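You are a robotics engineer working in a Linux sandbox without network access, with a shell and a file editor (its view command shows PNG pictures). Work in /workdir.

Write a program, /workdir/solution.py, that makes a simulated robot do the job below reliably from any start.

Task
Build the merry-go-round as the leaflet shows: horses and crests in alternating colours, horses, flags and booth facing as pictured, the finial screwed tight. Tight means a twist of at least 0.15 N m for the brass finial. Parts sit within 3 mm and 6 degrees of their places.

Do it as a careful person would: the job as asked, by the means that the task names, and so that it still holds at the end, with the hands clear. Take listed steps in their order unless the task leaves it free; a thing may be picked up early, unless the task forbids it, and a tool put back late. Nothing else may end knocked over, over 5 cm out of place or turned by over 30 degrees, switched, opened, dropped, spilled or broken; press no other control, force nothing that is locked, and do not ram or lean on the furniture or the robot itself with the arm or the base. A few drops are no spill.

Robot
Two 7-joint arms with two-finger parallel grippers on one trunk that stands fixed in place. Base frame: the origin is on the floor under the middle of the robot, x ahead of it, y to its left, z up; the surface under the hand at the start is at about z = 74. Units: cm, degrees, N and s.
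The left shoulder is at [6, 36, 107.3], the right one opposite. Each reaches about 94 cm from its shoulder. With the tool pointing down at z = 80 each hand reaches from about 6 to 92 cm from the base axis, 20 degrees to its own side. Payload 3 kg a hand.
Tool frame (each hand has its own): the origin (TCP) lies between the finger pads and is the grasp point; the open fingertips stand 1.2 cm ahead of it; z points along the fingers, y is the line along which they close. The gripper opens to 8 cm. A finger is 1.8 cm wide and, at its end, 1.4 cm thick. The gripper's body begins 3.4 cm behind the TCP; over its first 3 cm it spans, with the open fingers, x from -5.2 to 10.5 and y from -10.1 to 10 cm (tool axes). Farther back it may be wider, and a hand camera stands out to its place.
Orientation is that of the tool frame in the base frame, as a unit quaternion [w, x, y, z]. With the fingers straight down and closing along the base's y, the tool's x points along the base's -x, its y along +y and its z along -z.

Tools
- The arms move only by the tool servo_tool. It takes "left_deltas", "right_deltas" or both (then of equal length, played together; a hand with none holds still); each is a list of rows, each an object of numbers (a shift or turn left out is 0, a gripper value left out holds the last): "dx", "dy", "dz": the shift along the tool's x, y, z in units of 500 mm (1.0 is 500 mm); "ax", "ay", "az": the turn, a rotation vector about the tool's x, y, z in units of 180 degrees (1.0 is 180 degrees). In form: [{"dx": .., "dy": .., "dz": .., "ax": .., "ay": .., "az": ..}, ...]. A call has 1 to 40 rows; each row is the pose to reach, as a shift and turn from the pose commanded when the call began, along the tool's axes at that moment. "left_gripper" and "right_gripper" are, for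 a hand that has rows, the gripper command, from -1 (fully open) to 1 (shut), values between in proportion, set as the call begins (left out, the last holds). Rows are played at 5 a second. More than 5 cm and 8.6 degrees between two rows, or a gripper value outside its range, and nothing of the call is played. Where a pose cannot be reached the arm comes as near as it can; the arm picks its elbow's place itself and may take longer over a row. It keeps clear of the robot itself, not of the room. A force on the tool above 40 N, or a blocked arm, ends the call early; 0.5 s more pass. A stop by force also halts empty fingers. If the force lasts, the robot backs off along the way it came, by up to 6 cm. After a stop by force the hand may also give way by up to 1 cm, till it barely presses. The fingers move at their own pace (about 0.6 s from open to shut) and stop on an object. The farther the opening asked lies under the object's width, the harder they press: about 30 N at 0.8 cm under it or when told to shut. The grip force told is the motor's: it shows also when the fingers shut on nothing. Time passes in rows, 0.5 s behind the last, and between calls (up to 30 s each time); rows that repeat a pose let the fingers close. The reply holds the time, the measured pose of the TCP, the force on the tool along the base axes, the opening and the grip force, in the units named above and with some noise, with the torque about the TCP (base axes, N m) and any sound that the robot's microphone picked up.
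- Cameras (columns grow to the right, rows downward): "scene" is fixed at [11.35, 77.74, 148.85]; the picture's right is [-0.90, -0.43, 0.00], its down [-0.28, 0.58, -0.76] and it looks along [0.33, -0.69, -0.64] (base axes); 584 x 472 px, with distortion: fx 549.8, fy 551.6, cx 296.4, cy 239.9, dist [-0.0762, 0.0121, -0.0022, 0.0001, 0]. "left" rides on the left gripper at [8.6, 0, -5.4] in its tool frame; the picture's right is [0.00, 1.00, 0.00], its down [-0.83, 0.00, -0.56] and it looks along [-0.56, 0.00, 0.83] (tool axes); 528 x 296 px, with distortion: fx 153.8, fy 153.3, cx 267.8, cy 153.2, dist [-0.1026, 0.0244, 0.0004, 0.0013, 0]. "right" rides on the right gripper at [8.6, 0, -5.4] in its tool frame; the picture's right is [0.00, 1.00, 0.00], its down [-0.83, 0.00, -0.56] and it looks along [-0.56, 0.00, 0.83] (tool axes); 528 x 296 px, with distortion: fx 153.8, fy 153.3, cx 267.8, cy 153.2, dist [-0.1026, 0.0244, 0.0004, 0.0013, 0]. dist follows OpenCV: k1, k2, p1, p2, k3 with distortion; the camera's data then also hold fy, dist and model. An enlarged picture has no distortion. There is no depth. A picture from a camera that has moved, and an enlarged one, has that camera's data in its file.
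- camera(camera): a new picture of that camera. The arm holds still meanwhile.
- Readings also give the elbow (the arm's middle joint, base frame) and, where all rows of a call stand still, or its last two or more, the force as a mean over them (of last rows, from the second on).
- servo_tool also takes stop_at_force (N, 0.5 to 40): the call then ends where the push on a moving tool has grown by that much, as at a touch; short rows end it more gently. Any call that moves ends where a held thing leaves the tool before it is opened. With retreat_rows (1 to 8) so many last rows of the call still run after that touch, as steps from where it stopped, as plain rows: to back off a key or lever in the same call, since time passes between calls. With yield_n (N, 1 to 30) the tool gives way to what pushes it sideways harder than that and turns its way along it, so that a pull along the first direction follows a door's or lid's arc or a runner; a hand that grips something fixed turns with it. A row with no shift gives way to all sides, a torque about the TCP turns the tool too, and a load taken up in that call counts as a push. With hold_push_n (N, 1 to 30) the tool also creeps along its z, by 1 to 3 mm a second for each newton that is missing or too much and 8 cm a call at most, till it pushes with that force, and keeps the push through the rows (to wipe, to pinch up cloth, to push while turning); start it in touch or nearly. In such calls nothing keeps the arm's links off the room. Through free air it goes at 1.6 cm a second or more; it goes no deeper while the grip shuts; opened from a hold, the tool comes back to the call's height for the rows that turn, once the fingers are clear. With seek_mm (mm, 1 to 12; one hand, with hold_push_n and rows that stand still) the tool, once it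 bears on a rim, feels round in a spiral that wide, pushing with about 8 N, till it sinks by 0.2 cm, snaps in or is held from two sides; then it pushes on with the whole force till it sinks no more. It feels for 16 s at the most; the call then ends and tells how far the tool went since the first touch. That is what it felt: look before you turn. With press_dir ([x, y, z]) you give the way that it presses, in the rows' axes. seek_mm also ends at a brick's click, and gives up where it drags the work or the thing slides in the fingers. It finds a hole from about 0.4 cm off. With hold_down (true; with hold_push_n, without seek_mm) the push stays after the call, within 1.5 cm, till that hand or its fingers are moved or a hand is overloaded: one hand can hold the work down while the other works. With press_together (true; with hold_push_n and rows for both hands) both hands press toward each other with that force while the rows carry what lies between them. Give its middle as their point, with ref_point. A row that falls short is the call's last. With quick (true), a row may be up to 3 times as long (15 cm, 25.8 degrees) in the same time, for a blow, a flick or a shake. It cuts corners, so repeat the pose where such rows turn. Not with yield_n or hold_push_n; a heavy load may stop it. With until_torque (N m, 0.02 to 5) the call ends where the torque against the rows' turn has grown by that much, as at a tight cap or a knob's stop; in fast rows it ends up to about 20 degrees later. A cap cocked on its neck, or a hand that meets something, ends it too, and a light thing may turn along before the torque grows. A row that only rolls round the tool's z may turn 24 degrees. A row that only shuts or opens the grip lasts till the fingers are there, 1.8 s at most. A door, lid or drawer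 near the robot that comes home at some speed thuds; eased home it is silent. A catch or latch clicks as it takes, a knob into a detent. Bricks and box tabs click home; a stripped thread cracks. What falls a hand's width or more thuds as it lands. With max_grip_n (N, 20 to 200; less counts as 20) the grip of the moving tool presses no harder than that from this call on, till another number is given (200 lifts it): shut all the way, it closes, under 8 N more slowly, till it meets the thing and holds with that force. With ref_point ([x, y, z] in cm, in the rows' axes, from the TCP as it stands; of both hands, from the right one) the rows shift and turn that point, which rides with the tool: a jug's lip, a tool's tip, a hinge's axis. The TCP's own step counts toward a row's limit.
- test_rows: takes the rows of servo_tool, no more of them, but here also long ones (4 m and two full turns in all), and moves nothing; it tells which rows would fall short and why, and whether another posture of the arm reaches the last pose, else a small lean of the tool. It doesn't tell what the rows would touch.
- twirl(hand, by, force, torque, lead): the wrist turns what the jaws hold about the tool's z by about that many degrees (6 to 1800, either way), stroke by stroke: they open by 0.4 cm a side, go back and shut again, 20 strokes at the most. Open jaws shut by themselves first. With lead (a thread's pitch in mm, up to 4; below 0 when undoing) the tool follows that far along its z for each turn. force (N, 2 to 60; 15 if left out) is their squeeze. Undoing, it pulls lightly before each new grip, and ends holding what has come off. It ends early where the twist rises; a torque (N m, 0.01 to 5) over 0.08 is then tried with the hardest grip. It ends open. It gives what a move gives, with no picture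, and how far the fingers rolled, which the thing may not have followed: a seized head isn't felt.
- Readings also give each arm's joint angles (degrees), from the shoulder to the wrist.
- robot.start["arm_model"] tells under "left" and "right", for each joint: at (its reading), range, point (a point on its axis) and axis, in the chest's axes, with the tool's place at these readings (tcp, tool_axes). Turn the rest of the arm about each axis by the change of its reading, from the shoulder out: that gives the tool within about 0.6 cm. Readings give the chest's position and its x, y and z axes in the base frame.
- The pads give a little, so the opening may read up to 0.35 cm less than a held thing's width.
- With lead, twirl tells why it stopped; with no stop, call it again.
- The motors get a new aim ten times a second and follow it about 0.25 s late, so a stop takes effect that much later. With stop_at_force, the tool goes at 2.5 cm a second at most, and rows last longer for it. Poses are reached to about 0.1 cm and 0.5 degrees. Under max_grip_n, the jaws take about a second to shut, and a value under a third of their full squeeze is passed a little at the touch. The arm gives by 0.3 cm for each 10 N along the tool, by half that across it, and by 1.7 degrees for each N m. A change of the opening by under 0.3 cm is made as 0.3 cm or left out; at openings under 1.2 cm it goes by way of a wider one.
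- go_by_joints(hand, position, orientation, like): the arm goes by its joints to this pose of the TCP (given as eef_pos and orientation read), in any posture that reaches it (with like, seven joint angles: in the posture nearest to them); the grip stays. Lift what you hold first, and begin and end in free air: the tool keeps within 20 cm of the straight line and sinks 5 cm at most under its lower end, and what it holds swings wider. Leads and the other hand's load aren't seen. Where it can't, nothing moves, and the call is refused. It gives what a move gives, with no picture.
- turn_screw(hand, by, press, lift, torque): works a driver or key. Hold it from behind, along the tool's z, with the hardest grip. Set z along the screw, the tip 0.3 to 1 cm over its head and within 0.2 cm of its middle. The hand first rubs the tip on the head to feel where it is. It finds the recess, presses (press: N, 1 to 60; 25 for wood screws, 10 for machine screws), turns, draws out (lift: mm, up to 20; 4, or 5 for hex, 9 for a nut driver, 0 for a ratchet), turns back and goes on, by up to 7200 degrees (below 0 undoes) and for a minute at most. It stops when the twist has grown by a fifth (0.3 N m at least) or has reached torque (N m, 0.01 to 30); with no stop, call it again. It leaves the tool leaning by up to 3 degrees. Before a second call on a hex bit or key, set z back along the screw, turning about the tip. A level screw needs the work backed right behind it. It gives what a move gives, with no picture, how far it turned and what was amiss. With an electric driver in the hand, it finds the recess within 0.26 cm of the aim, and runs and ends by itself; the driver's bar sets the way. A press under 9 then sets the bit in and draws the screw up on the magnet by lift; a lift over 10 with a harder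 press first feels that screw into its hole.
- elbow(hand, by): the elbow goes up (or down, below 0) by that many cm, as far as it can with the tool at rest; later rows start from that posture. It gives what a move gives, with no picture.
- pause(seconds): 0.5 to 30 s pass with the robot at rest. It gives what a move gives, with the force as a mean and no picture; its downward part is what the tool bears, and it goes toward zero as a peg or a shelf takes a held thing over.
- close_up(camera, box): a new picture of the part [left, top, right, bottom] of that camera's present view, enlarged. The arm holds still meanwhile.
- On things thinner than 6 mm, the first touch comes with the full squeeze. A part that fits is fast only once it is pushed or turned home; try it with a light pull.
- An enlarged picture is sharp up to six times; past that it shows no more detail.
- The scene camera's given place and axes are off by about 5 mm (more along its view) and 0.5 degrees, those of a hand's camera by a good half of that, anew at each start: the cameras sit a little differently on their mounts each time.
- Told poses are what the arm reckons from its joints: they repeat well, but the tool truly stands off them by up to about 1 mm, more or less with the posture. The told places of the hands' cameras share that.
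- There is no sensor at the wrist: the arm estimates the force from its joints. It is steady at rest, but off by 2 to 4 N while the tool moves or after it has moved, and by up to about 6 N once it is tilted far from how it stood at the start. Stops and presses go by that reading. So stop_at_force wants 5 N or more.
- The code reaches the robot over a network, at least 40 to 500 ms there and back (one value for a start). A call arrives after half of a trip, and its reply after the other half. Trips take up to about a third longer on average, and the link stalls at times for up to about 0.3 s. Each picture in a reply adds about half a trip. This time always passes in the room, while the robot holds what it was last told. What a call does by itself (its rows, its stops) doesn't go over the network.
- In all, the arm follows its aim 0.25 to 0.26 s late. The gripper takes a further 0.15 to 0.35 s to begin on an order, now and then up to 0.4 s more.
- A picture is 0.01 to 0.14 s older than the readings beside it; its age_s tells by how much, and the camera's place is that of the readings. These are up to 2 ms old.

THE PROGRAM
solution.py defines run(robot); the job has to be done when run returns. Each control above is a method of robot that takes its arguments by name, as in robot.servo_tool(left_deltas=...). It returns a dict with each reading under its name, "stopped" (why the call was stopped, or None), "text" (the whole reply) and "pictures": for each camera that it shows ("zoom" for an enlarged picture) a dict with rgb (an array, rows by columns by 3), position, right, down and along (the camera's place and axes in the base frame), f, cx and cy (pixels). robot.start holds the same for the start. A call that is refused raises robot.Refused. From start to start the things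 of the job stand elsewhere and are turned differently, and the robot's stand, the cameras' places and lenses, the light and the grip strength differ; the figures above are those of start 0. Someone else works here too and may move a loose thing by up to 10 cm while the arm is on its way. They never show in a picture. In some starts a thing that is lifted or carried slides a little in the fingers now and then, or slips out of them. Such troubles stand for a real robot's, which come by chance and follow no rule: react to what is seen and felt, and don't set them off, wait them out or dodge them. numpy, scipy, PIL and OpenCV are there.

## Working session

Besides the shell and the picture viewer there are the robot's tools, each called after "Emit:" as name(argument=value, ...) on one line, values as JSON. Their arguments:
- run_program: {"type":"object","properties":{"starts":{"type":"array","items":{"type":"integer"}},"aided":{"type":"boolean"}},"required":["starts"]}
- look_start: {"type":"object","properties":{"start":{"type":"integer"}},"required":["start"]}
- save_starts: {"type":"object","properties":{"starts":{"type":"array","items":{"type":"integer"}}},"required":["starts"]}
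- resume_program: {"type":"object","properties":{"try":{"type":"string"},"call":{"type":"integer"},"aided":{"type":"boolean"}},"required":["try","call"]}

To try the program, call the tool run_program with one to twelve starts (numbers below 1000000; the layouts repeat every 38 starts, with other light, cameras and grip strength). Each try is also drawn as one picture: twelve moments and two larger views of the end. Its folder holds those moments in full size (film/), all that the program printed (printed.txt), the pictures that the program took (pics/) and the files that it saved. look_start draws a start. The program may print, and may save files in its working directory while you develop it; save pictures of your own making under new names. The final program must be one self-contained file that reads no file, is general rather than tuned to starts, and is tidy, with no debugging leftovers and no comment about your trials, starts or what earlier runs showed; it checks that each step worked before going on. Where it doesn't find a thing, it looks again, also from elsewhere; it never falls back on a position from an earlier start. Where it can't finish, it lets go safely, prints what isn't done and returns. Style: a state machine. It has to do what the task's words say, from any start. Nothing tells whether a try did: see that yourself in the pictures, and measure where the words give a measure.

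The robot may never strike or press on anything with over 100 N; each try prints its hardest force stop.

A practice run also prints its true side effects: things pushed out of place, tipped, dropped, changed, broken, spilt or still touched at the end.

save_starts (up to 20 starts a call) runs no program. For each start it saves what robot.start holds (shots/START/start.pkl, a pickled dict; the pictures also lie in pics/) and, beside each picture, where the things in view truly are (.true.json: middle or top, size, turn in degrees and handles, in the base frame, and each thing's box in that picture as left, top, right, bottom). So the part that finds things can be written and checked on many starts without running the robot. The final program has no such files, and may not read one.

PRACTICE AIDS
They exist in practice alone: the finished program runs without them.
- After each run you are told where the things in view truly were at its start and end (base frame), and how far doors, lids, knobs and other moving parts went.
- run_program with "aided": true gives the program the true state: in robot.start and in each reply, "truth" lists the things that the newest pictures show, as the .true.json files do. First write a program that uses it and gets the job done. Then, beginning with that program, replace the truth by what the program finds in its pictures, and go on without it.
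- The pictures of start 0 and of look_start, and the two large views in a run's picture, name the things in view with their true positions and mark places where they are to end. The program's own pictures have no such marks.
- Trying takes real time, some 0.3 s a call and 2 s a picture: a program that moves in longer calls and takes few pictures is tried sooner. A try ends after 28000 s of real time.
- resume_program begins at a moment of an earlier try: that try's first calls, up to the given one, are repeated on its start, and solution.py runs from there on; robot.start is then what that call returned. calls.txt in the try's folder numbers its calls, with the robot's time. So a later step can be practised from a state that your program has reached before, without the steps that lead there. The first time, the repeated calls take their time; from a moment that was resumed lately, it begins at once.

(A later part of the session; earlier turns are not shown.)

```bash
cd /workdir; cat src/00_head.py src/10_geo.py src/15_parts.py
```

```text
"""Builds the toy merry-go-round of the leaflet with two arms and their hand cameras.

Every part has a small model. Parts are found by colour, and their poses are measured by fitting
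the models' edges to enlarged pictures: before each grasp, in the hand over the seat, and again
once let go. A state machine takes the parts to their seats in the leaflet's order.

Lengths are in cm and angles in degrees. A pose is a 4 x 4 matrix. A part's frame has its origin
in the middle of its underside, with z up and x to the right as one looks at its front.
"""
from contextlib import suppress
from dataclasses import dataclass, field, replace
from enum import Enum, auto
from functools import cached_property, lru_cache
from itertools import islice, product

import cv2
import numpy as np
from scipy.ndimage import gaussian_filter1d, maximum_filter
from scipy.spatial import Delaunay, cKDTree
from scipy.spatial.transform import Rotation


# ---------------------------------------------------------------- poses

def shift(x=0.0, y=0.0, z=0.0):
    pose = np.eye(4)
    pose[:3, 3] = x, y, z
    return pose


def turn(x=0.0, y=0.0, z=0.0):
    """The turn by a rotation vector in degrees."""
    pose = np.eye(4)
    pose[:3, :3] = cv2.Rodrigues(np.radians([x, y, z], dtype=float))[0]
    return pose


def twist(six):
    return shift(*six[:3]) @ turn(*six[3:])


def untwist(pose):
    return np.r_[pose[:3, 3], Rotation.from_matrix(pose[:3, :3]).as_rotvec(degrees=True)]


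def inv(pose):
    return np.linalg.inv(pose)


def carry(pose, points):
    return np.asarray(points, float) @ pose[:3, :3].T + pose[:3, 3]


def standing(x, y, z, yaw=0.0):
    return shift(x, y, z) @ turn(z=yaw)


def raised(pose, by):
    return shift(z=by) @ pose


def yaw_of(pose):
    return float(np.degrees(np.arctan2(pose[1, 0], pose[0, 0])))


def tilt_of(pose):
    return float(np.degrees(np.arccos(np.clip(pose[2, 2], -1, 1))))


def lies(pose):
    return tilt_of(pose) > 45


def apart(pose, other):
    """The distance and the angle between two poses."""
    step = untwist(inv(pose) @ other)
    return norm(step[:3]), norm(step[3:])


def near(pose, other, distance, angle):
    return bool(np.all(np.array(apart(pose, other)) <= (distance, angle)))


def wrap(angle, period=360.0):
    return (angle + period / 2) % period - period / 2


def norm(vector):
    return float(np.linalg.norm(vector))


def unit(vectors):
    return vectors / np.maximum(np.linalg.norm(vectors, axis=-1, keepdims=True), 1e-12)


def grid(*axes):
    return np.stack(np.meshgrid(*axes, indexing="ij"), -1).reshape(-1, len(axes)).astype(float)


# ---------------------------------------------------------------- shapes

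# Hues as log(red / green), log(blue / green); thin or blurred patches look paler.
PAINTS = {
    "red": [(0.45, 0.0), (0.62, -0.2), (0.75, 0.0), (1.0, 0.0)],
    "yellow": [(0.17, -0.58), (0.23, -0.8), (0.24, -1.05)], "green": [(-0.26, -0.47)],
    "teal": [(-0.25, -0.06), (-0.55, -0.02), (-0.85, 0.0)], "blue": [(-0.08, 0.22), (-0.25, 0.42), (-0.5, 0.58)],
    "brown": [(0.4, -0.42), (0.45, -0.72), (0.55, -1.0)],
    "wood": [(0.145, -0.275), (0.08, -0.16)], "grey": [(0.0, -0.02)],
}
PAINT = {name: number for number, name in enumerate(PAINTS)}


class Shape:
    """Triangles that hide what is behind them, and the edges and dabs of paint that may show.

    An edge has two ends, the normals of the two faces at it, and a weight for the case that both
    faces are seen; on the outline of the shape it always counts in full.
    """

    def __init__(self, triangles=(), ends=(), normals=(), crease=(), dabs=(), paints=()):
        self.triangles = np.reshape(triangles, (-1, 3, 3)).astype(float)
        self.ends = np.reshape(ends, (-1, 2, 3)).astype(float)
        self.normals = np.reshape(normals, (-1, 2, 3)).astype(float)
        self.crease = np.array(crease, float)
        self.dabs = np.reshape(dabs, (-1, 3)).astype(float)
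        self.paints = np.array(paints, int)

    def __add__(self, other):
        return joined([self, other])

    def at(self, pose):
        return Shape(carry(pose, self.triangles), carry(pose, self.ends),
                     self.normals @ pose[:3, :3].T, self.crease, carry(pose, self.dabs), self.paints)

    def lowest(self, pose):
        return float(carry(pose, self.triangles)[..., 2].min())

    @cached_property
    def skin(self):
        """Points all over the surface, about half a centimetre apart."""
        points = [np.zeros((0, 3))]
        for a, b, c in self.triangles:
            count = int(max(norm(b - a), norm(c - a), norm(c - b)) / 0.3) + 1
            shares = grid(*[np.linspace(0, 1, count + 1)] * 2)
            points.append(a + shares[shares.sum(1) < 1.001] @ np.array([b - a, c - a]))
        points = np.concatenate(points)
        points = points[np.argsort(-np.linalg.norm(points - points.mean(0), axis=1))]
        return points[np.unique(np.floor(points / 0.45 + 0.3), axis=0, return_index=True)[1]]

    @cached_property
    def middle(self):
        corners = self.triangles.reshape(-1, 3)
        return (corners.min(0) + corners.max(0)) / 2

    @cached_property
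    def radius(self):
        return float(np.linalg.norm(self.triangles - self.middle, axis=2).max())


def joined(shapes):
    shapes = [Shape(), *shapes]
    return Shape(*(np.concatenate([getattr(shape, key) for shape in shapes])
                   for key in ("triangles", "ends", "normals", "crease", "dabs", "paints")))


def sixfold(shape):
    return joined(shape.at(turn(z=60 * k)) for k in range(6))


def ring(radius, count=48, start=0.0):
    angles = np.radians(start + np.arange(count) * 360 / count)
    return radius * np.c_[np.cos(angles), np.sin(angles)]


def hexagon(across_flats):
    """With corners on the y axis."""
    return ring(across_flats / np.sqrt(3), 6, 30)


def rectangle(x0, x1, y0, y1):
    return np.array([[x0, y0], [x1, y0], [x1, y1], [x0, y1]], float)


def centred(width, depth):
    return rectangle(-width / 2, width / 2, -depth / 2, depth / 2)


def mirrored(right_half):
    return [*right_half, *((-x, z) for x, z in reversed(right_half) if x)]


def filled(outline, z):
    corners = outline[Delaunay(outline, qhull_options="QJ").simplices]
    contour = outline.astype(np.float32)
    corners = corners[[cv2.pointPolygonTest(contour, tuple(c.mean(0)), False) > 0 for c in corners]]
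    return np.concatenate([corners, np.full((len(corners), 3, 1), z)], axis=2)


def loft(*levels, crease=1.0):
    """A body through anticlockwise outlines at rising heights, given as (outline, z)."""
    rings = np.array([np.c_[outline, np.full(len(outline), z)] for outline, z in levels])
    after = np.roll(rings, -1, axis=1)
    sides = unit(np.cross(after[1:] - rings[:-1], rings[1:] - after[:-1]))
    up = np.broadcast_to([0.0, 0.0, 1.0], rings[:1].shape)
    bands = np.concatenate([-up, sides, up])
    ends = np.concatenate([np.stack([rings, after], 2), np.stack([rings[:-1], rings[1:]], 2)])
    normals = np.concatenate([np.stack([bands[:-1], bands[1:]], 2),
                              np.stack([np.roll(sides, 1, axis=1), sides], 2)]).reshape(-1, 2, 3)
    triangles = [np.stack([rings[:-1], after[:-1], after[1:]], 2).reshape(-1, 3, 3),
                 np.stack([rings[:-1], after[1:], rings[1:]], 2).reshape(-1, 3, 3),
                 filled(*levels[0]), filled(*levels[-1])]
    sharp = (normals[:, 0] * normals[:, 1]).sum(1) < 0.85
    return Shape(np.concatenate(triangles), ends, normals, sharp * crease)


def prism(outline, z0, z1, crease=1.0):
    return loft((outline, z0), (outline, z1), crease=crease)


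def lathe(*profile, count=32, crease=1.0):
    return loft(*((ring(radius, count), z) for radius, z in profile), crease=crease)


def line(outline, z=0.0, closed=True):
    """A line drawn on a face that looks up."""
    points = np.c_[outline, np.full(len(outline), z)]
    ends = np.stack([points, np.roll(points, -1, axis=0)], 1)[:None if closed else -1]
    return Shape((), ends, np.broadcast_to([0.0, 0.0, 1.0], ends.shape), np.ones(len(ends)))


def dabs(paint, places, z=0.0):
    return Shape(dabs=np.c_[places, np.full(len(places), z)], paints=[PAINT[paint]] * len(places))


def cut_out(outline, thickness, face):
    """A flat upright piece with an outline in x and z, painted alike on both faces."""
    front = face.at(shift(z=thickness / 2))
    body = prism(np.array(outline, float), -thickness / 2, thickness / 2)
    return (body + front + front.at(np.diag([1.0, 1.0, -1.0, 1.0]))).at(turn(x=90))


def socket(length, width, height, wall=0.32, bevel=0.125):
    """Four walls round an opening of that length and width, bevelled on the inside."""
    def wall_piece(span, inner):
        section = np.array([[inner, 0], [inner + wall, 0], [inner + wall, height],
                            [inner + bevel, height], [inner, height - bevel]])
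        return prism(section, -span / 2, span / 2, crease=0.5).at(turn(x=90))

    side, end = wall_piece(length + 2 * wall, width / 2), wall_piece(width, length / 2)
    return side.at(turn(z=90)) + side.at(turn(z=-90)) + end + end.at(turn(z=180))


# ---------------------------------------------------------------- the parts

def pointing_down(x, y, z, yaw=0.0, lean=0.0):
    """The tool at a point, its camera towards -x at yaw 0; a lean lowers the camera."""
    return standing(x, y, z, yaw) @ turn(y=180 - lean)


@dataclass
class Grip:
    """The tool's pose in a part's frame."""
    pose: np.ndarray
    width: float
    cost: float
    loose: bool              # it serves only to stand the part up or to lay it elsewhere
    grazes: bool = False     # the fingers all but touch what the part lies on


def grips(point, width, yaws, leans=(0,), backs=(0.0,), loose=False):
    """Grips with the pads' middle at a point, or drawn back from it to keep off the table."""
    return [Grip(pointing_down(*point, yaw, lean) @ shift(z=-0.4 - back), width,
                 abs(lean) / 40 + 2 * back, loose) for yaw, lean, back in product(yaws, leans, backs)]


def lengthwise(length):
    """Loose grips on both ends of a part that lies on its side."""
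    return [Grip(turn(x=-90) @ grip.pose, length, grip.cost, True)
            for grip in grips((0, -length / 2, 0), length, BY_FACES, (-40, -20, 0, 20), (0, 0.6))]


def by_edges(x, z, width, thickness, leans, slant=0.0, loose=False):
    """Grips on a flat part that lies on its face, closing across it at a slant to its x."""
    def offset(yaw, lean):
        reach = 0.45 * (1 + abs(np.cos(np.radians(lean))) + abs(np.sin(np.radians(lean))))
        return np.sign(lean * (yaw - 180)) * (reach + 0.1 - thickness / 2)

    return [Grip(shift(x, 0, z) @ turn(y=-slant) @ pointing_down(0, offset(yaw, lean), 0, yaw, lean) @ shift(z=-0.4),
                 width, 3.0, loose, True) for yaw in BY_ENDS for lean in leans]


def anyhow(thickness, pinches, spots):
    """Loose grips on a flat part that has tumbled: across it at (x, z, width, slant), or on its faces at (x, z)."""
    leans = -120, -90, -60, 60, 90, 120
    across = [by_edges(x, z, width, thickness, leans, slant, True) for x, z, width, slant in pinches]
    faces = [grips((x, 0, z), thickness, BY_FACES, range(-150, 181, 30), loose=True) for x, z in spots]
    return [replace(grip, cost=3.5) for some in across + faces for grip in some]


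def booth_grips():
    """Grips on the walls or on the eaves, also off centre to keep off the table when the booth lies."""
    return [Grip(standing(0, 0, z, yaw) @ pointing_down(-np.sign(lean) * out, 0, 0, 0, lean) @ shift(z=-0.4),
                 width + eaves, abs(lean) / 40 + 2 * out + eaves, abs(lean) == 90)
            for width, yaws in ((2.6, BY_ENDS), (2.0, BY_FACES)) for z, eaves in ((2.3, 0.0), (3.6, 0.4))
            for yaw, lean, out in product(yaws, (0, -90, *SLANTS, 90), (0, 0.4, 0.75))]


def pole_grips(lean):
    """Grips on a flag's pole, so low that the finger comes away under the pennant."""
    height = min(5.38 - 1.5 / np.sin(np.radians(abs(lean))), 3.6)
    return grips((-0.65, 0, height), 0.5, BY_ENDS, (lean,), (0, 0.4))


@dataclass(eq=False)
class Kind:
    """What is known of a sort of thing before it is seen."""
    name: str
    shape: Shape
    period: float = 360.0        # the turn after which it looks the same
    grips: list = field(default_factory=list)
    entry: float = 0.0           # how far above its seat it comes free
    holder: "Kind" = None
    tilts: tuple = ()            # at which it can lie on its side
    doubts: tuple = (0,)         # turns after which it looks nearly the same
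    marks: tuple = tuple(PAINTS)  # the paints by which it is looked for

    def rests(self):
        """Its poses at rest with its middle over the origin, the upright one first."""
        poses = [turn(x=tilt) @ shift(*-self.shape.middle) for tilt in (0, *self.tilts)]
        return [raised(pose, -self.shape.lowest(pose)) for pose in poses]

    def tumbles(self):
        """Poses with its middle at the origin and any side up."""
        tilts = [(tilt, yaw) for tilt in range(0, 181, 30) for yaw in
                 np.linspace(0, self.period, 1 + round(self.period / 33 * np.sin(np.radians(tilt))), endpoint=False)]
        return [turn(x=tilt) @ turn(z=yaw) @ shift(*-self.shape.middle) for tilt, yaw in tilts]

    def spun(self, pose, angle):
        """A pose turned about the plumb line through its middle."""
        middle = shift(*carry(pose, self.shape.middle))
        return middle @ turn(z=angle) @ inv(middle) @ pose

    def alike(self, pose):
        return [pose @ turn(z=angle) for angle in np.arange(0, 360, self.period)]

    def mistakable(self, pose):
        poses = [pose @ turn(z=angle) for angle in self.doubts]
        return [raised(other, self.shape.lowest(pose) - self.shape.lowest(other)) for other in poses]


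def plinth_shape():
    peg = loft((hexagon(2.0), 2.2), (hexagon(2.0), 5.6), (hexagon(1.7), 5.8), crease=0.4)
    sockets = [socket(2.64, 2.04, 0.98).at(BOOTH_SEAT)] + [socket(2.44, 0.44, 0.98).at(s) for s in FLAG_SEATS]
    lawn = [p for p in grid(np.linspace(-7, 7, 6), np.linspace(-7.5, 6.5, 6)) if norm(p) > 5]
    return (prism(rectangle(-8.48, 8.48, -11.48, 8.07), 0, 1.6, crease=0.5) + peg + joined(sockets)
            + lathe((4.23, 1.6), (4.23, 2.2), count=48) + dabs("wood", ring(3.2, 12), 2.2)
            + dabs("green", lawn + [(-2.8, -10.5), (-2.8, -9)], 1.6))


def disc_shape(radius, thickness, hub_radius, height, hole, paint, socket_shape):
    return (lathe((radius, 0), (radius, thickness), count=72) + sixfold(socket_shape)
            + lathe((hub_radius, thickness), (hub_radius, height)) + line(hexagon(hole), height)
            + dabs(paint, ring(hub_radius - 0.3, 12), height)
            + dabs(paint, ring(hub_radius, 12), (thickness + height) / 2)
            + dabs("wood", np.r_[ring(3.5, 6), ring(radius - 1, 6)], thickness))


def canopy_shape():
    slope = shift(5.8, 0, 0.4) @ turn(y=25.5)
    seam = line([(0, 0), (-4.85, 0)], closed=False).at(slope)
    stripe = dabs("red", [(-0.8, 0), (-2.5, 0)]).at(turn(z=15) @ slope)
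    return (lathe((5.8, 0), (5.8, 0.4), (1.4, 2.5), (1.4, 3.5), count=48) + line(ring(0.36, 12), 3.5)
            + sixfold(seam + seam.at(turn(z=30)) + stripe) + dabs("red", ring(0.9, 6), 3.5)
            + sixfold(dabs("grey", [(-0.8, 0), (-2.5, 0)]).at(turn(z=45) @ slope)))


def column_shape():
    head = loft((hexagon(1.6), 6.4), (hexagon(1.6), 7.7), (hexagon(1.25), 7.9), crease=0.6)
    bands = [lathe((1.71, z - 0.18), (1.71, z + 0.18)) for z in (2.0, 3.9, 5.8)]
    return (lathe((1.7, 0), (1.7, 6.4)) + head + joined(bands)
            + lathe((0.3, 7.9), (0.3, 11.0), (0.18, 11.1), count=12, crease=0)
            + joined(dabs("yellow", ring(1.7, 12), z) for z in (1.0, 2.95, 4.85))
            + dabs("yellow", ring(1.35, 6), 6.4))


def horse_shape(coat):
    outline = [
        (-0.45, 0), (0.45, 0), (0.6, 0.15), (0.6, 0.96), (0.3, 0.96), (0.3, 2.88), (0.97, 3.03),
        (1.75, 2.8), (1.63, 2.1), (1.94, 2.05), (2.07, 3.05), (1.42, 3.3), (1.48, 3.66),
        (1.79, 4.51), (2.21, 4.31), (2.43, 4.6), (1.58, 5.6), (1.48, 5.27), (1.34, 5.29),
        (0.87, 4.21), (0.3, 4.34), (0.3, 7.8), (-0.3, 7.8), (-0.3, 4.34), (-0.8, 4.25),
        (-1.38, 3.93), (-1.39, 4.01), (-1.95, 4.01), (-2.29, 3.23), (-2.09, 2.85), (-1.51, 3.51),
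        (-1.38, 3.25), (-1.67, 2.35), (-2.29, 1.79), (-2.07, 1.55), (-1.35, 2.08), (-0.72, 2.96),
        (-0.3, 2.89), (-0.3, 0.96), (-0.6, 0.96), (-0.6, 0.15)]
    hide = [(-1.0, 3.7), (-1.1, 3.2), (-1.3, 2.6), (-0.6, 3.25), (0, 3.1), (0.6, 3.25), (1.0, 3.5),
            (1.1, 3.9), (1.4, 4.4), (1.6, 4.8)]
    return cut_out(outline, 0.6, dabs(coat, hide) + dabs("yellow", [(0, z) for z in (2.1, 5.0, 5.7, 6.4, 7.1)]))


def crest_shape(paint):
    outline = mirrored([(0.85, 0), (1.0, 0.15), (1.0, 0.75), (3.2, 0.75), (3.2, 1.85), (3.07, 2.2),
                        (2.8, 2.42), (2.4, 2.5), (2.0, 2.42), (1.72, 2.25), (1.45, 2.67),
                        (1.03, 2.96), (0.55, 3.14), (0, 3.2)])
    oval = line(ring(1, 16) * (0.9, 0.76) + (0, 2.0)) + line([(-3.2, 0.96), (3.2, 0.96)], closed=False)
    ground = mirrored([(2.9, 1.2), (2.2, 1.2), (1.3, 1.17), (2.4, 2.1), (1.3, 2.2), (0.9, 2.7)])
    return cut_out(outline, 0.4, oval + dabs(paint, ground))


def flag_shape():
    outline = [(-1.1, 0), (1.1, 0), (1.2, 0.1), (1.2, 0.94), (-0.4, 0.94), (-0.4, 5.2), (2.1, 6.1),
               (-0.4, 7.0), (-0.4, 7.2), (-0.9, 7.2), (-0.9, 0.94), (-1.2, 0.94), (-1.2, 0.1)]
    return cut_out(outline, 0.4, line([(-0.4, 5.2), (-0.4, 7.0)], closed=False)
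                   + dabs("brown", [(0, 5.7), (0, 6.1), (0, 6.5), (0.6, 6.1), (1.2, 6.1)])
                   + dabs("yellow", [(-0.65, z) for z in (2, 3.5, 5, 6.5)]))


def booth_shape():
    body = prism(centred(2.6, 2.0), 0, 3.75) + loft((centred(3.0, 2.4), 3.75), (centred(1.2, 0.02), 4.75), crease=0.6)
    pane = grid((-0.5, 0, 0.5), (2.1, 2.4, 2.7))
    window = line(rectangle(-0.8, 0.8, 1.85, 2.95), 1) + dabs("blue", pane, 1)
    walls = dabs("wood", pane, -1) + joined(dabs("wood", pane[::2], side).at(turn(y=90)) for side in (-1.3, 1.3))
    return (body + (window + walls).at(turn(x=90))
            + dabs("red", grid((-1.05, 0, 1.05), (-0.6, 0, 0.6)), 4.25) + dabs("red", centred(2.7, 2.05), 3.92))


def finial_shape():
    return (lathe((0.9, 0), (0.9, 0.9), count=24) + lathe((1.29, 0.9), (1.29, 1.9), count=24)
            + lathe((1.1, 1.9), (0.89, 2.3), (0.6, 2.53), (0.3, 2.62), count=24, crease=0.5)
            + lathe((0.3, 2.62), (0.3, 2.93), (0.08, 3.32), count=12, crease=0)
            + dabs("yellow", ring(0.9, 6), 0.4) + dabs("yellow", ring(1.29, 8), 1.4)
            + dabs("yellow", ring(0.89, 6), 2.3))


def mat_shape():
    inside, outside = np.linspace(-12, 12, 5), np.linspace(-10, 10, 3)
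    return (prism(centred(MAT_SIDE, MAT_SIDE), 0, MAT_HEIGHT, crease=0.3) + dabs("grey", grid(inside, inside), MAT_HEIGHT)
            + dabs("wood", np.r_[grid((-15.5, 15.5), outside), grid(outside, (-15.5, 15.5))]))


def leaflet_shape():
    plan = rectangle(9.4, 15.3, 1.3, 8.0)
    sheet = (prism(rectangle(-21, 21, 0, 29.7), -0.3, 0, crease=0.3) + line(plan)
             + dabs("green", [(12.3, 1.9), (14.6, 2), (-3, 2.4), (-17.5, 21.5), (-13.5, 21)])
             + dabs("grey", grid((-19.5, -10, 4.5, 19), (2, 6, 12))))
    return sheet.at(shift(z=0.7) @ turn(x=60)) + dabs("wood", grid(np.linspace(-18, 18, 7), (-2.5,)))


MAT_SIDE, MAT_HEIGHT = 27.6, 0.7
BOOTH_SEAT = shift(-6.2, -9.5, 1.6)
FLAG_SEATS = shift(6.0, -9.9, 1.6), shift(0.8, -9.9, 1.6)
HORSE_SEATS = [turn(z=60 * k) @ shift(0, -5.4, 0.6) for k in range(6)]
CREST_SEATS = [turn(z=60 * k) @ shift(0, -6.8, 0.5) for k in range(6)]
ALL_ROUND, BY_FLATS, BY_ENDS, BY_FACES = range(0, 360, 15), range(30, 360, 60), (90, 270), (0, 180)
SLANTS, STEEP = (*range(-65, -25, 5), *range(25, 70, 5)), (-65, -60, 45, 50, 55, 60, 65)

MAT = Kind("mat", mat_shape(), 90)
LEAFLET = Kind("leaflet", leaflet_shape())
HORSE_HOLDER = Kind("horse holder", socket(1.24, 0.64, 0.9), 180)
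CREST_HOLDER = Kind("crest holder", socket(2.04, 0.44, 0.7), 180)
FLAG_HOLDER = Kind("flag holder", socket(2.44, 0.44, 0.9), 180)
PLINTH = Kind("plinth", plinth_shape(), grips=grips((0, 0, 4.2), 2.0, BY_FLATS))
PLATFORM = Kind("platform", disc_shape(7.6, 0.6, 1.8, 2.2, 2.04, "red", HORSE_HOLDER.shape.at(HORSE_SEATS[0])),
                60, grips((0, 0, 1.7), 3.6, ALL_ROUND), entry=3.6)
DECK = Kind("upper deck", disc_shape(8.0, 0.5, 1.7, 1.6, 1.64, "yellow", CREST_HOLDER.shape.at(CREST_SEATS[0])),
            60, grips((0, 0, 1.55), 3.4, ALL_ROUND), entry=4.7)
CANOPY = Kind("canopy", canopy_shape(), 60, grips((0, 0, 3.4), 2.8, ALL_ROUND), entry=4.2)
COLUMN = Kind("column", column_shape(), 60,
              grips((0, 0, 7.6), 1.6, BY_FLATS) + grips((0, 0, 5.0), 3.4, ALL_ROUND, (45, 50, 55), loose=True),
              entry=1.4, tilts=(90,), doubts=(0, 15, 30, 45))
HORSES = [Kind(f"{name} horse", horse_shape(coat),
               grips=grips((0, 0, 6.85), 0.6, BY_ENDS) + grips((0, 0, 6.9), 0.6, BY_ENDS, SLANTS)
               + by_edges(0, 6.9, 0.6, 0.6, STEEP)
               + anyhow(0.6, [(0, 6.9, 0.6, 0), (0, 0.3, 1.2, 0), (-0.1, 3.1, 4.36, 0), (0, 3.03, 4.35, -29),
                              (0.1, 3.14, 5.49, 32), (-0.24, 3.57, 5.44, 50)], [(0, 6.9), (0, 0.6)]),
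               entry=0.9, holder=HORSE_HOLDER, tilts=(90,), doubts=(0, 180))
          for name, coat in (("white", "grey"), ("brown", "brown"))]
CRESTS = [Kind(f"{paint} crest", crest_shape(paint), 180,
               grips((0, 0, 2.2), 0.4, BY_FACES) + grips((0, 0, 1.6), 6.4, BY_ENDS, loose=True)
               + grips((0, 0, 1.5), 6.4, BY_ENDS, SLANTS, (0.8,), loose=True)
               + by_edges(0, 1.7, 6.4, 0.4, STEEP, loose=True)
               + anyhow(0.4, [(0, 1.5, 6.4, 0), (0, -0.3, 2.0, 0), (0, 1.6, 3.2, 90), (2.45, 1.62, 1.75, 90)],
                        [(0, 1.3), (2.3, 1.5)]),
               entry=0.7, holder=CREST_HOLDER, tilts=(90,)) for paint in ("blue", "teal")]
FINIAL = Kind("finial", finial_shape(), 30,
              grips((0, 0, 1.45), 2.58, range(0, 360, 30)) + lengthwise(3.3)
              + grips((0, 0, 1.45), 2.58, BY_ENDS, (-115, -100, -85, *SLANTS, 85, 100, 115), (0, 0.2, 0.7), loose=True),
              entry=0.7, tilts=(90, 130, 67))
BOOTH = Kind("booth", booth_shape(), grips=booth_grips() + lengthwise(4.8),
             entry=1.0, tilts=(88,), doubts=(0, 90, 180, 270), marks=("red",))
FLAG = Kind("flag", flag_shape(),
            grips=[grip for lean in SLANTS if abs(lean) >= 30 for grip in pole_grips(lean)]
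            + by_edges(-0.65, 3.2, 0.5, 0.4, STEEP)
            + anyhow(0.4, [(-0.65, 3.2, 0.5, 0), (0, 0.47, 2.4, 0), (0.6, 6.1, 3.0, 0), (0.7, 0.47, 0.94, 90)],
                     [(0, 0.6), (0.2, 6.1)]),
            entry=1.0, holder=FLAG_HOLDER, tilts=(90,), doubts=(0, 180))

DISCS = PLATFORM, DECK, CANOPY

# The kinds of one form, with their number, by the side of the plinth on which they are laid out.
KIT = {"left": [([MAT], 1), ([PLATFORM], 1), ([CANOPY], 1), (HORSES, 6)],
       "right": [([MAT], 1), ([DECK], 1), ([COLUMN], 1), (CRESTS, 6), ([FLAG], 2), ([BOOTH], 1), ([FINIAL], 1)]}


def family_of(kind):
    return next((kinds for kinds in (HORSES, CRESTS) if kind in kinds), [kind])
```

```bash
cd /workdir; cat src/50_plan.py
```

```text
# ---------------------------------------------------------------- planning

class Room:
    """Tells how far a hand, its wrist and its load keep from the things round them."""

    FAR = 3.0

    def __init__(self, world, without=(), margin=0.6):
        things = [thing for thing in world.things if thing.kind is not MAT and thing not in without]
        clouds = [(thing.skin, margin * (thing.kind is LEAFLET)) for thing in things] + [(world.clutter, 0.7)]
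        self.points = np.concatenate([cloud for cloud, _ in clouds])
        self.padding = np.concatenate([np.full(len(cloud), padding) for cloud, padding in clouds])
        self.tree, self.level = cKDTree(self.points), world.level

    def of_balls(self, middles, radius):
        distance, index = self.tree.query(middles, distance_upper_bound=radius + self.FAR)
        gaps = distance - np.r_[self.padding, 0][index]
        return min(gaps.min(), (middles[:, 2] - self.level(middles)).min()) - radius

    def of_hand(self, tool, gap):
        local = carry(inv(tool), self.points)
        close = (np.abs(local - (3, 0, -11)) < np.add((9, 10.5, 13), self.FAR)).all(1)
        local, padding, least = local[close], self.padding[close], self.FAR
        for pose, half, radius in finger_boxes(gap) + PALM + BRACKETS:
            core = np.subtract(half, radius)
            outside = np.abs((local - pose[:3, 3]) @ pose[:3, :3]) - core
            gaps = np.linalg.norm(np.maximum(outside, 0), axis=1) + np.minimum(outside.max(1), 0) - padding
            corners = carry(tool @ pose, CORNERS * core)
            above = (corners[:, 2] - self.level(corners)).min()
            least = min(least, gaps.min(initial=np.inf) - radius, above - radius)
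        return least

    def of_wrist(self, chain, joints):
        points = chain.forward(joints)[1]
        return self.of_balls(points[4] + np.outer((0, 0.2, 0.4), points[3] - points[4]), 6.5)

    def of_both(self, tool, gap, load):
        spare = self.of_hand(tool, gap)
        return spare if load is None else min(spare, self.of_balls(carry(tool @ load.local, load.kind.shape.skin), 0))


CORNERS = grid((-1, 1), (-1, 1), (-1, 1))


def drawn_back(tool, by):
    return tool @ shift(z=-by)


@dataclass
class Path:
    """Poses of the tool with the arm's joints at each."""
    poses: list
    postures: list
    strain: float = 0.0

    def on_to(self, chain, *stops):
        """This path continued through stops, turning whichever way round suits the wrist; or None."""
        path = self
        for stop in stops:
            if near(path.poses[-1], stop, 0.01, 0.05):
                continue
            options = []
            for long_way in (False, True):
                leg = between(path.poses[-1], stop, 3.5, 7.5, long_way)
                postures = chain.trace(leg, path.postures[-1])
                if postures:
                    strain = chain.strain(postures[-1]) + 0.2 * long_way
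                    options.append(Path(path.poses + leg, path.postures + postures, max(path.strain, strain)))
                    if strain < 0.2:
                        break
            if not options:
                return None
            path = min(options, key=lambda option: option.strain)
        return path


def find_route(world, arm, goal, gap):
    """The lowest way to a pose that keeps clear of everything."""
    room = Room(world, [arm.load])
    ends = [(tool, room.of_both(tool, gap, arm.load)) for tool in (arm.aim, goal)]

    def is_clear(tool, joints):
        wanted = min(1.5, *(spare - 0.2 + 0.05 * apart(tool, end)[0] for end, spare in ends))
        return room.of_both(tool, gap, arm.load) >= wanted and room.of_wrist(arm.chain, joints) > 0

    ways = product((0, 2, 4, 7, 11, 16, 22), (0, 6), (0, 4, -10)) if arm.chain.reaches(goal) else ()
    for lift, back, ahead in sorted(ways, key=lambda way: np.abs(way).sum()):
        first, last = drawn_back(arm.aim, back), drawn_back(goal, back)
        height = max(first[2, 3], last[2, 3]) + lift
        high = [shift(ahead, 0, height - tool[2, 3]) @ tool for tool in (first, last)]
        path = Path([arm.aim], [arm.joints]).on_to(arm.chain, first, *high, last, goal)
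        if path and all(map(is_clear, path.poses[1:], path.postures[1:])) and arm.can_follow(path.poses):
            return path.poses[1:] + [goal]
    return None


def viewpoint(point, distance, yaw, lean=0.0):
    """The tool's pose for its camera to look at a point from a distance."""
    camera = pointing_down(0, 0, 0, yaw, lean) @ MOUNT
    return shift(*(point - camera[:3, 3] - distance * camera[:3, 2])) @ camera @ inv(MOUNT)


def ball(middle, radius):
    return middle + radius * np.r_[np.eye(3), -np.eye(3)]


@dataclass(eq=False)
class Seat:
    """A place for a kind of part: on the part in another seat, or else in the base frame."""
    kind: Kind
    local: np.ndarray
    base: "Seat" = None
    thing: Thing = None
    entry: float = None
    attempts: int = 0
    is_new: bool = True      # not yet inspected
    is_off: bool = False     # found to be wrong, and past mending

    def __post_init__(self):
        self.entry = self.kind.entry if self.entry is None else self.entry

    @property
    def pose(self):
        return self.local if self.base is None else self.base.thing.pose @ self.local

    @property
    def either_way(self):
        return [self.pose, self.pose @ turn(z=180)]

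    def holds(self, pose, distance=0.25, angle=4.5):
        return any(near(other, self.pose, distance, angle) for other in self.kind.alike(pose))

    def vacate(self):
        self.thing.pass_to(None)
        self.thing, self.is_new, self.is_off = None, True, False

    def take(self, thing):
        thing.pose = min(thing.kind.alike(thing.pose), key=lambda pose: apart(pose, self.pose)[1])
        thing.pass_to(self.base.thing)
        self.thing = thing


def open_seat(kind, place, local):
    """A seat on a bare top, for a thing at a pose in the frame of that place."""
    pose = place @ local
    return Seat(kind, raised(pose, place[2, 3] - kind.shape.lowest(pose)), entry=0.0)


def leaflet_seats(plinth):
    """The seats in the order of the leaflet's steps."""
    platform, column = Seat(PLATFORM, shift(z=2.2), plinth), Seat(COLUMN, shift(z=4.4), plinth)
    deck, canopy = Seat(DECK, shift(z=6.4), column), Seat(CANOPY, shift(z=6.9), column)
    return [platform, *(Seat(HORSES[k % 2], local, platform) for k, local in enumerate(HORSE_SEATS)),
            column, deck, *(Seat(CRESTS[k % 2], local, deck) for k, local in enumerate(CREST_SEATS)),
            canopy, Seat(FINIAL, shift(z=3.5), canopy),
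            Seat(BOOTH, BOOTH_SEAT, plinth), *(Seat(FLAG, local, plinth) for local in FLAG_SEATS)]


HOVER = 6.0
# Joint angles of the right arm at rest: with its elbow up, then swung outwards and inwards.
POSTURES = np.array([(-7, -15, -11, 143, -3, 52, -16), (59, -48, -71, 139, -49, 70, 18), (66, -64, -72, 137, -59, 82, 25),
                     (-94, -44, 69, 139, 45, 67, -52), (-101, -58, 72, 138, 56, 78, -60)], float)


def rest_pose(arm):
    return pointing_down(48, 50 * SIDE[arm.name], 102)


def rest_postures(arm):
    mirror = np.array([-SIDE[arm.name], 1] * 4)[:7]
    return [arm.chain.follow(rest_pose(arm), posture * mirror) for posture in POSTURES]


def is_wound_up(arm):
    return np.abs(arm.joints[[0, 2]]).max() > 80


@dataclass
class Move:
    """One way to bring a thing to a seat. Of the poses in which it looks alike, it is taken in one."""
    thing: Thing
    start: np.ndarray
    grip: Grip
    seat: Seat
    cost: float
    wide: float = None               # the opening on the way in
    arm: Arm = None
    posture: np.ndarray = None       # to be taken first, at rest
    views: list = None               # of the thing where it is picked up
    held: np.ndarray = None          # the thing's pose in the hand
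    misses: int = 0
    strokes: int = 0
    slides: int = 0

    @property
    def pick(self):
        return self.start @ self.grip.pose

    @property
    def place(self):
        return self.seat.pose @ self.grip.pose

    @property
    def ajar(self):
        return max(self.grip.width + 0.9, 2.2)


def is_workable(tool):
    """Whether the tool points downwards and closes about level."""
    return tool[2, 2] < -0.4 and abs(tool[2, 1]) < 0.45


def awkwardness(tool):
    """Grows from zero as the tool turns its camera from the robot's side, or closes on a slope."""
    return abs(wrap(yaw_of(tool) - 180)) / 400 + 4 * abs(tool[2, 1])


class Planner:
    """Chooses the thing, the grip, the arm and its posture for a seat."""

    LEAST_ROOM = 0.15

    def __init__(self, world, arms, failed, margin):
        self.world, self.arms, self.failed = world, arms, failed
        self.room_without = lru_cache(None)(lambda *things: Room(world, things, margin))
        self.postures = lru_cache(None)(rest_postures)
        self.spares = {}

    def spare(self, room, tool, grip, gap, lift=0.0):
        """The least room that the hand has at a pose, on its way back from there, and above it."""
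        tool = raised(tool, 0.4 * grip.grazes)
        key = room, gap, (tool + 1e-6).round(2).tobytes()
        if key not in self.spares:
            poses = [drawn_back(tool, by) for by in (0, 1, 2, 4, HOVER)]
            poses += [raised(tool, by) for by in np.arange(lift, 0.5, -1.5)]
            self.spares[key] = Room.FAR
            for pose in poses:
                if self.spares[key] > 0:
                    self.spares[key] = min(self.spares[key], room.of_hand(pose, gap))
        return self.spares[key]

    def opening(self, room, pick, grip):
        """The room at a pick with the fingers' opening; that is a narrow one only if it leaves more room."""
        wide, narrow = min(grip.width + 2.0, 8.0), max(grip.width + 1.0, 1.5)
        return max((self.spare(room, pick, grip, gap), gap) for gap in (wide, narrow))

    def picks(self, thing, loose):
        poses = ((start, grip, start @ grip.pose) for start in thing.kind.alike(thing.pose)
                 for grip in thing.kind.grips if loose or not grip.loose)
        return [(start, grip, pick) for start, grip, pick in poses
                if is_workable(pick) and any(arm.chain.reaches(pick) for arm in self.arms)]

    def options(self, things, seats, loose=False):
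        """The moves that leave room for the hand, cheapest first, each with the cost of its tightness."""
        moves = []
        for thing in things:
            for (start, grip, pick), (seat, cost) in product(self.picks(thing, loose), seats):
                place = seat.pose @ grip.pose
                if is_workable(place) and any(arm.chain.reaches(pick, place) for arm in self.arms):
                    looks_outwards = seat.base and seat.local[:2, 3] @ (seat.local @ grip.pose)[:2, 0] < -1
                    cost += grip.cost + awkwardness(pick) + awkwardness(place) + 0.6 * bool(looks_outwards)
                    cost += 0.01 * (pick[0, 3] + norm(pick[:3, 3] - place[:3, 3]))
                    moves.append(Move(thing, start, grip, seat, cost))
        for move in sorted(moves, key=lambda move: move.cost):
            spare, move.wide = self.opening(self.room_without(), move.pick, move.grip)
            if spare > self.LEAST_ROOM:
                room = self.room_without(move.thing)
                spare = min(spare, self.spare(room, move.place, move.grip, move.ajar, move.seat.entry + 2.5))
            if spare > self.LEAST_ROOM:
                yield move, 1.5 * max(0.8 - spare, 0) + 8 * max(0.4 - spare, 0)

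    def strain(self, move, chain, path):
        """How hard a move is on an arm that begins with a path; infinite if it cannot make it."""
        strain = 0.0
        for tool, room in ((move.pick, self.room_without()), (move.place, self.room_without(move.thing))):
            path = path.on_to(chain, raised(tool, 10), drawn_back(tool, HOVER), tool)
            if path is None or room.of_wrist(chain, path.postures[-1]) < 0.5:
                return np.inf
            strain += chain.strain(path.postures[-1])
            path = path.on_to(chain, raised(tool, 10))
            if path is None:
                return np.inf
        return strain + path.strain

    def beginnings(self, move):
        """The arms and postures that may begin a move, as (cost, arm, posture)."""
        for arm in self.arms:
            has_failed = any(other is arm and near(pick, move.pick, 1, 12) for other, pick in self.failed)
            if arm.chain.reaches(move.pick, move.place) and not has_failed:
                across = 0.04 * max(-SIDE[arm.name] * (move.pick[1, 3] + move.place[1, 3]), 0)
                yield across + 0.5 * is_wound_up(arm), arm, None
                for number, posture in enumerate(self.postures(arm)):
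                    yield across + 0.4 + 0.1 * number, arm, posture

    def choose(self, things, seats, loose=False):
        chosen, least = None, np.inf
        for move, tightness in islice(self.options(things, seats, loose), 60):
            if move.cost > least - 0.15:
                break
            for cost, arm, posture in sorted(self.beginnings(move), key=lambda beginning: beginning[0]):
                cost += move.cost + tightness
                if cost < least - 0.15:
                    path = Path([arm.aim], [arm.joints]) if posture is None else Path([rest_pose(arm)], [posture])
                    cost += self.strain(move, arm.chain, path)
                    if cost < least:
                        chosen, least = replace(move, arm=arm, posture=posture, cost=cost), cost
        return chosen

    def onward(self, kind, pose, goal):
        """The cost of going on from a pose to a seat, if there is one to go to."""
        if goal is None:
            return 0.0
        options = self.options([Thing(kind, pose)], [(goal, 0.0)])
        return next((move.cost + tightness for move, tightness in options), np.inf)

    def empty_holders(self, thing, goal):
        world, kind = self.world, thing.kind
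        taken = [world.holder_of(other) for other in world.all_of(*family_of(kind))]
        seats = [Seat(kind, local, Seat(holder.kind, holder.pose, thing=holder))
                 for holder in world.all_of(kind.holder) if holder not in taken for local in holder.kind.alike(np.eye(4))]
        return [(seat, self.onward(kind, seat.pose, goal)) for seat in seats]

    def free_places(self, thing):
        """Open places on the mats, each in a dozen turns."""
        room, steps = self.room_without(thing), np.arange(-9, 9.1, 3)
        places = np.concatenate([carry(mat.pose, grid(steps, steps, [MAT_HEIGHT])) for mat in self.world.all_of(MAT)])
        free = np.minimum(room.tree.query(places + (0, 0, 3))[0], 12)
        awkward = 0.1 * np.linalg.norm(places - thing.middle, axis=1) + 0.5 * np.maximum(52 - places[:, 0], 0)
        return [standing(*place, yaw) for place in places[np.argsort(awkward - free)[:2]] for yaw in range(0, 360, 30)]

    def resting_places(self, thing, goal):
        """Where a thing may be stood up to be gripped anew, each with the cost of going on from there."""
        if thing.kind.holder:
            seats = self.empty_holders(thing, goal)
        else:
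            tilts, seats = [(0, 0), *(ring(10, 4) if lies(thing.pose) else ())], []
            for upright in self.free_places(thing):
                cost = self.onward(thing.kind, upright, goal)
                seats += [(open_seat(thing.kind, upright, turn(*tilt, 0)), cost + 0.05 * norm(tilt)) for tilt in tilts]
        return [(seat, cost) for seat, cost in seats if cost < np.inf]

    def lying_places(self, thing):
        """Where a thing may be laid down again: best flat, and with its top towards the robot's middle."""
        poses = [(0.0, rest) for rest in thing.kind.rests()[1:] if tilt_of(rest) < 100]
        poses.append((1.0, shift(*-thing.middle) @ thing.pose))
        seats = [(open_seat(thing.kind, place, pose), cost) for place in self.free_places(thing) for cost, pose in poses]
        return [(seat, cost + 2 * seat.pose[:2, 2] @ unit(seat.pose[:2, 3])) for seat, cost in seats
                if not near(seat.pose, thing.pose, 5, 35)]

    def stretch(self, plinth_pose):
        """How far the arms must stretch to the back of a carousel that stands at a pose."""
        return max(arm.chain.stretch(pointing_down(*plinth_pose[:3, 3] + (7, 0, 20))) for arm in self.arms)

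    def is_handy(self, plinth):
        return abs(wrap(yaw_of(plinth.pose) + 90)) < 15 and self.stretch(plinth.pose) < ARM_LENGTH - 3

    def handy_places(self, plinth):
        """Where the plinth may stand between the mats, in easy reach and with its front to the robot."""
        room, seats = self.room_without(plinth), []
        foremost = max((mat.middle[0] - MAT_SIDE / 4 for mat in self.world.all_of(MAT)), default=plinth.middle[0])
        for offset in grid(np.arange(-10, 3, 2), np.arange(-6, 7, 2), (0,)):
            pose = standing(*(plinth.middle + offset), -90) @ shift(*-PLINTH.shape.middle)
            skin = carry(pose, PLINTH.shape.skin)
            spare = room.tree.query(skin)[0].min()
            on_table = plinth.middle[0] + offset[0] >= min(foremost, plinth.middle[0])
            if spare > 0.7 and on_table and np.all(self.world.level(skin) == self.world.table):
                cost = 0.1 * norm(offset) + 0.15 * max(6 - spare, 0) + 0.5 * max(self.stretch(pose) - ARM_LENGTH + 5, 0)
                seats.append((Seat(PLINTH, pose), cost))
        return seats

    def move_aside(self, thing, goal):
        """A move that stands a thing up better for its seat, or else lays it down where it is easier to take."""
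        move = self.choose([thing], self.resting_places(thing, goal), loose=True)
        if move is None and tilt_of(thing.pose) > 10:
            return self.choose([thing], self.lying_places(thing), loose=True)
        return move

    def blocker(self, thing):
        """The small part that must go before the hand has room at a thing, if there is one."""
        others = [other for other in self.world.things
                  if other.kind.tilts and other is not thing and self.world.group(other) == [other]]
        others = sorted(others, key=lambda other: norm(other.middle - thing.middle))[:5]
        for count, last in enumerate([None, *others]):
            room = self.room_without(*others[:count])
            if any(self.opening(room, pick, grip)[0] > 0.3 for _, grip, pick in self.picks(thing, True)):
                return last
        return None

    def make_way(self, thing, seats):
        """A move that takes the blocker of a thing aside, or else early to a socket of its own."""
        other = self.blocker(thing)
        if other is None:
            return None
        aside = [(seat, cost) for seat, cost in self.resting_places(other, None)
                 if norm(seat.pose[:3, 3] - thing.middle) > 12]
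        own = [(seat, 0.0) for seat in seats if seat.kind is other.kind and seat.base.thing and not seat.thing]
        return self.choose([other], aside) or self.choose([other], own if other.kind.holder and not other.carrier else [])

    def move_to(self, seat, things):
        """A move straight to the seat, or else one that brings a thing nearer to that."""
        move = self.choose(things, [(seat, 0.0)])
        for thing in things:
            move = move or self.move_aside(thing, seat)
        return move
```

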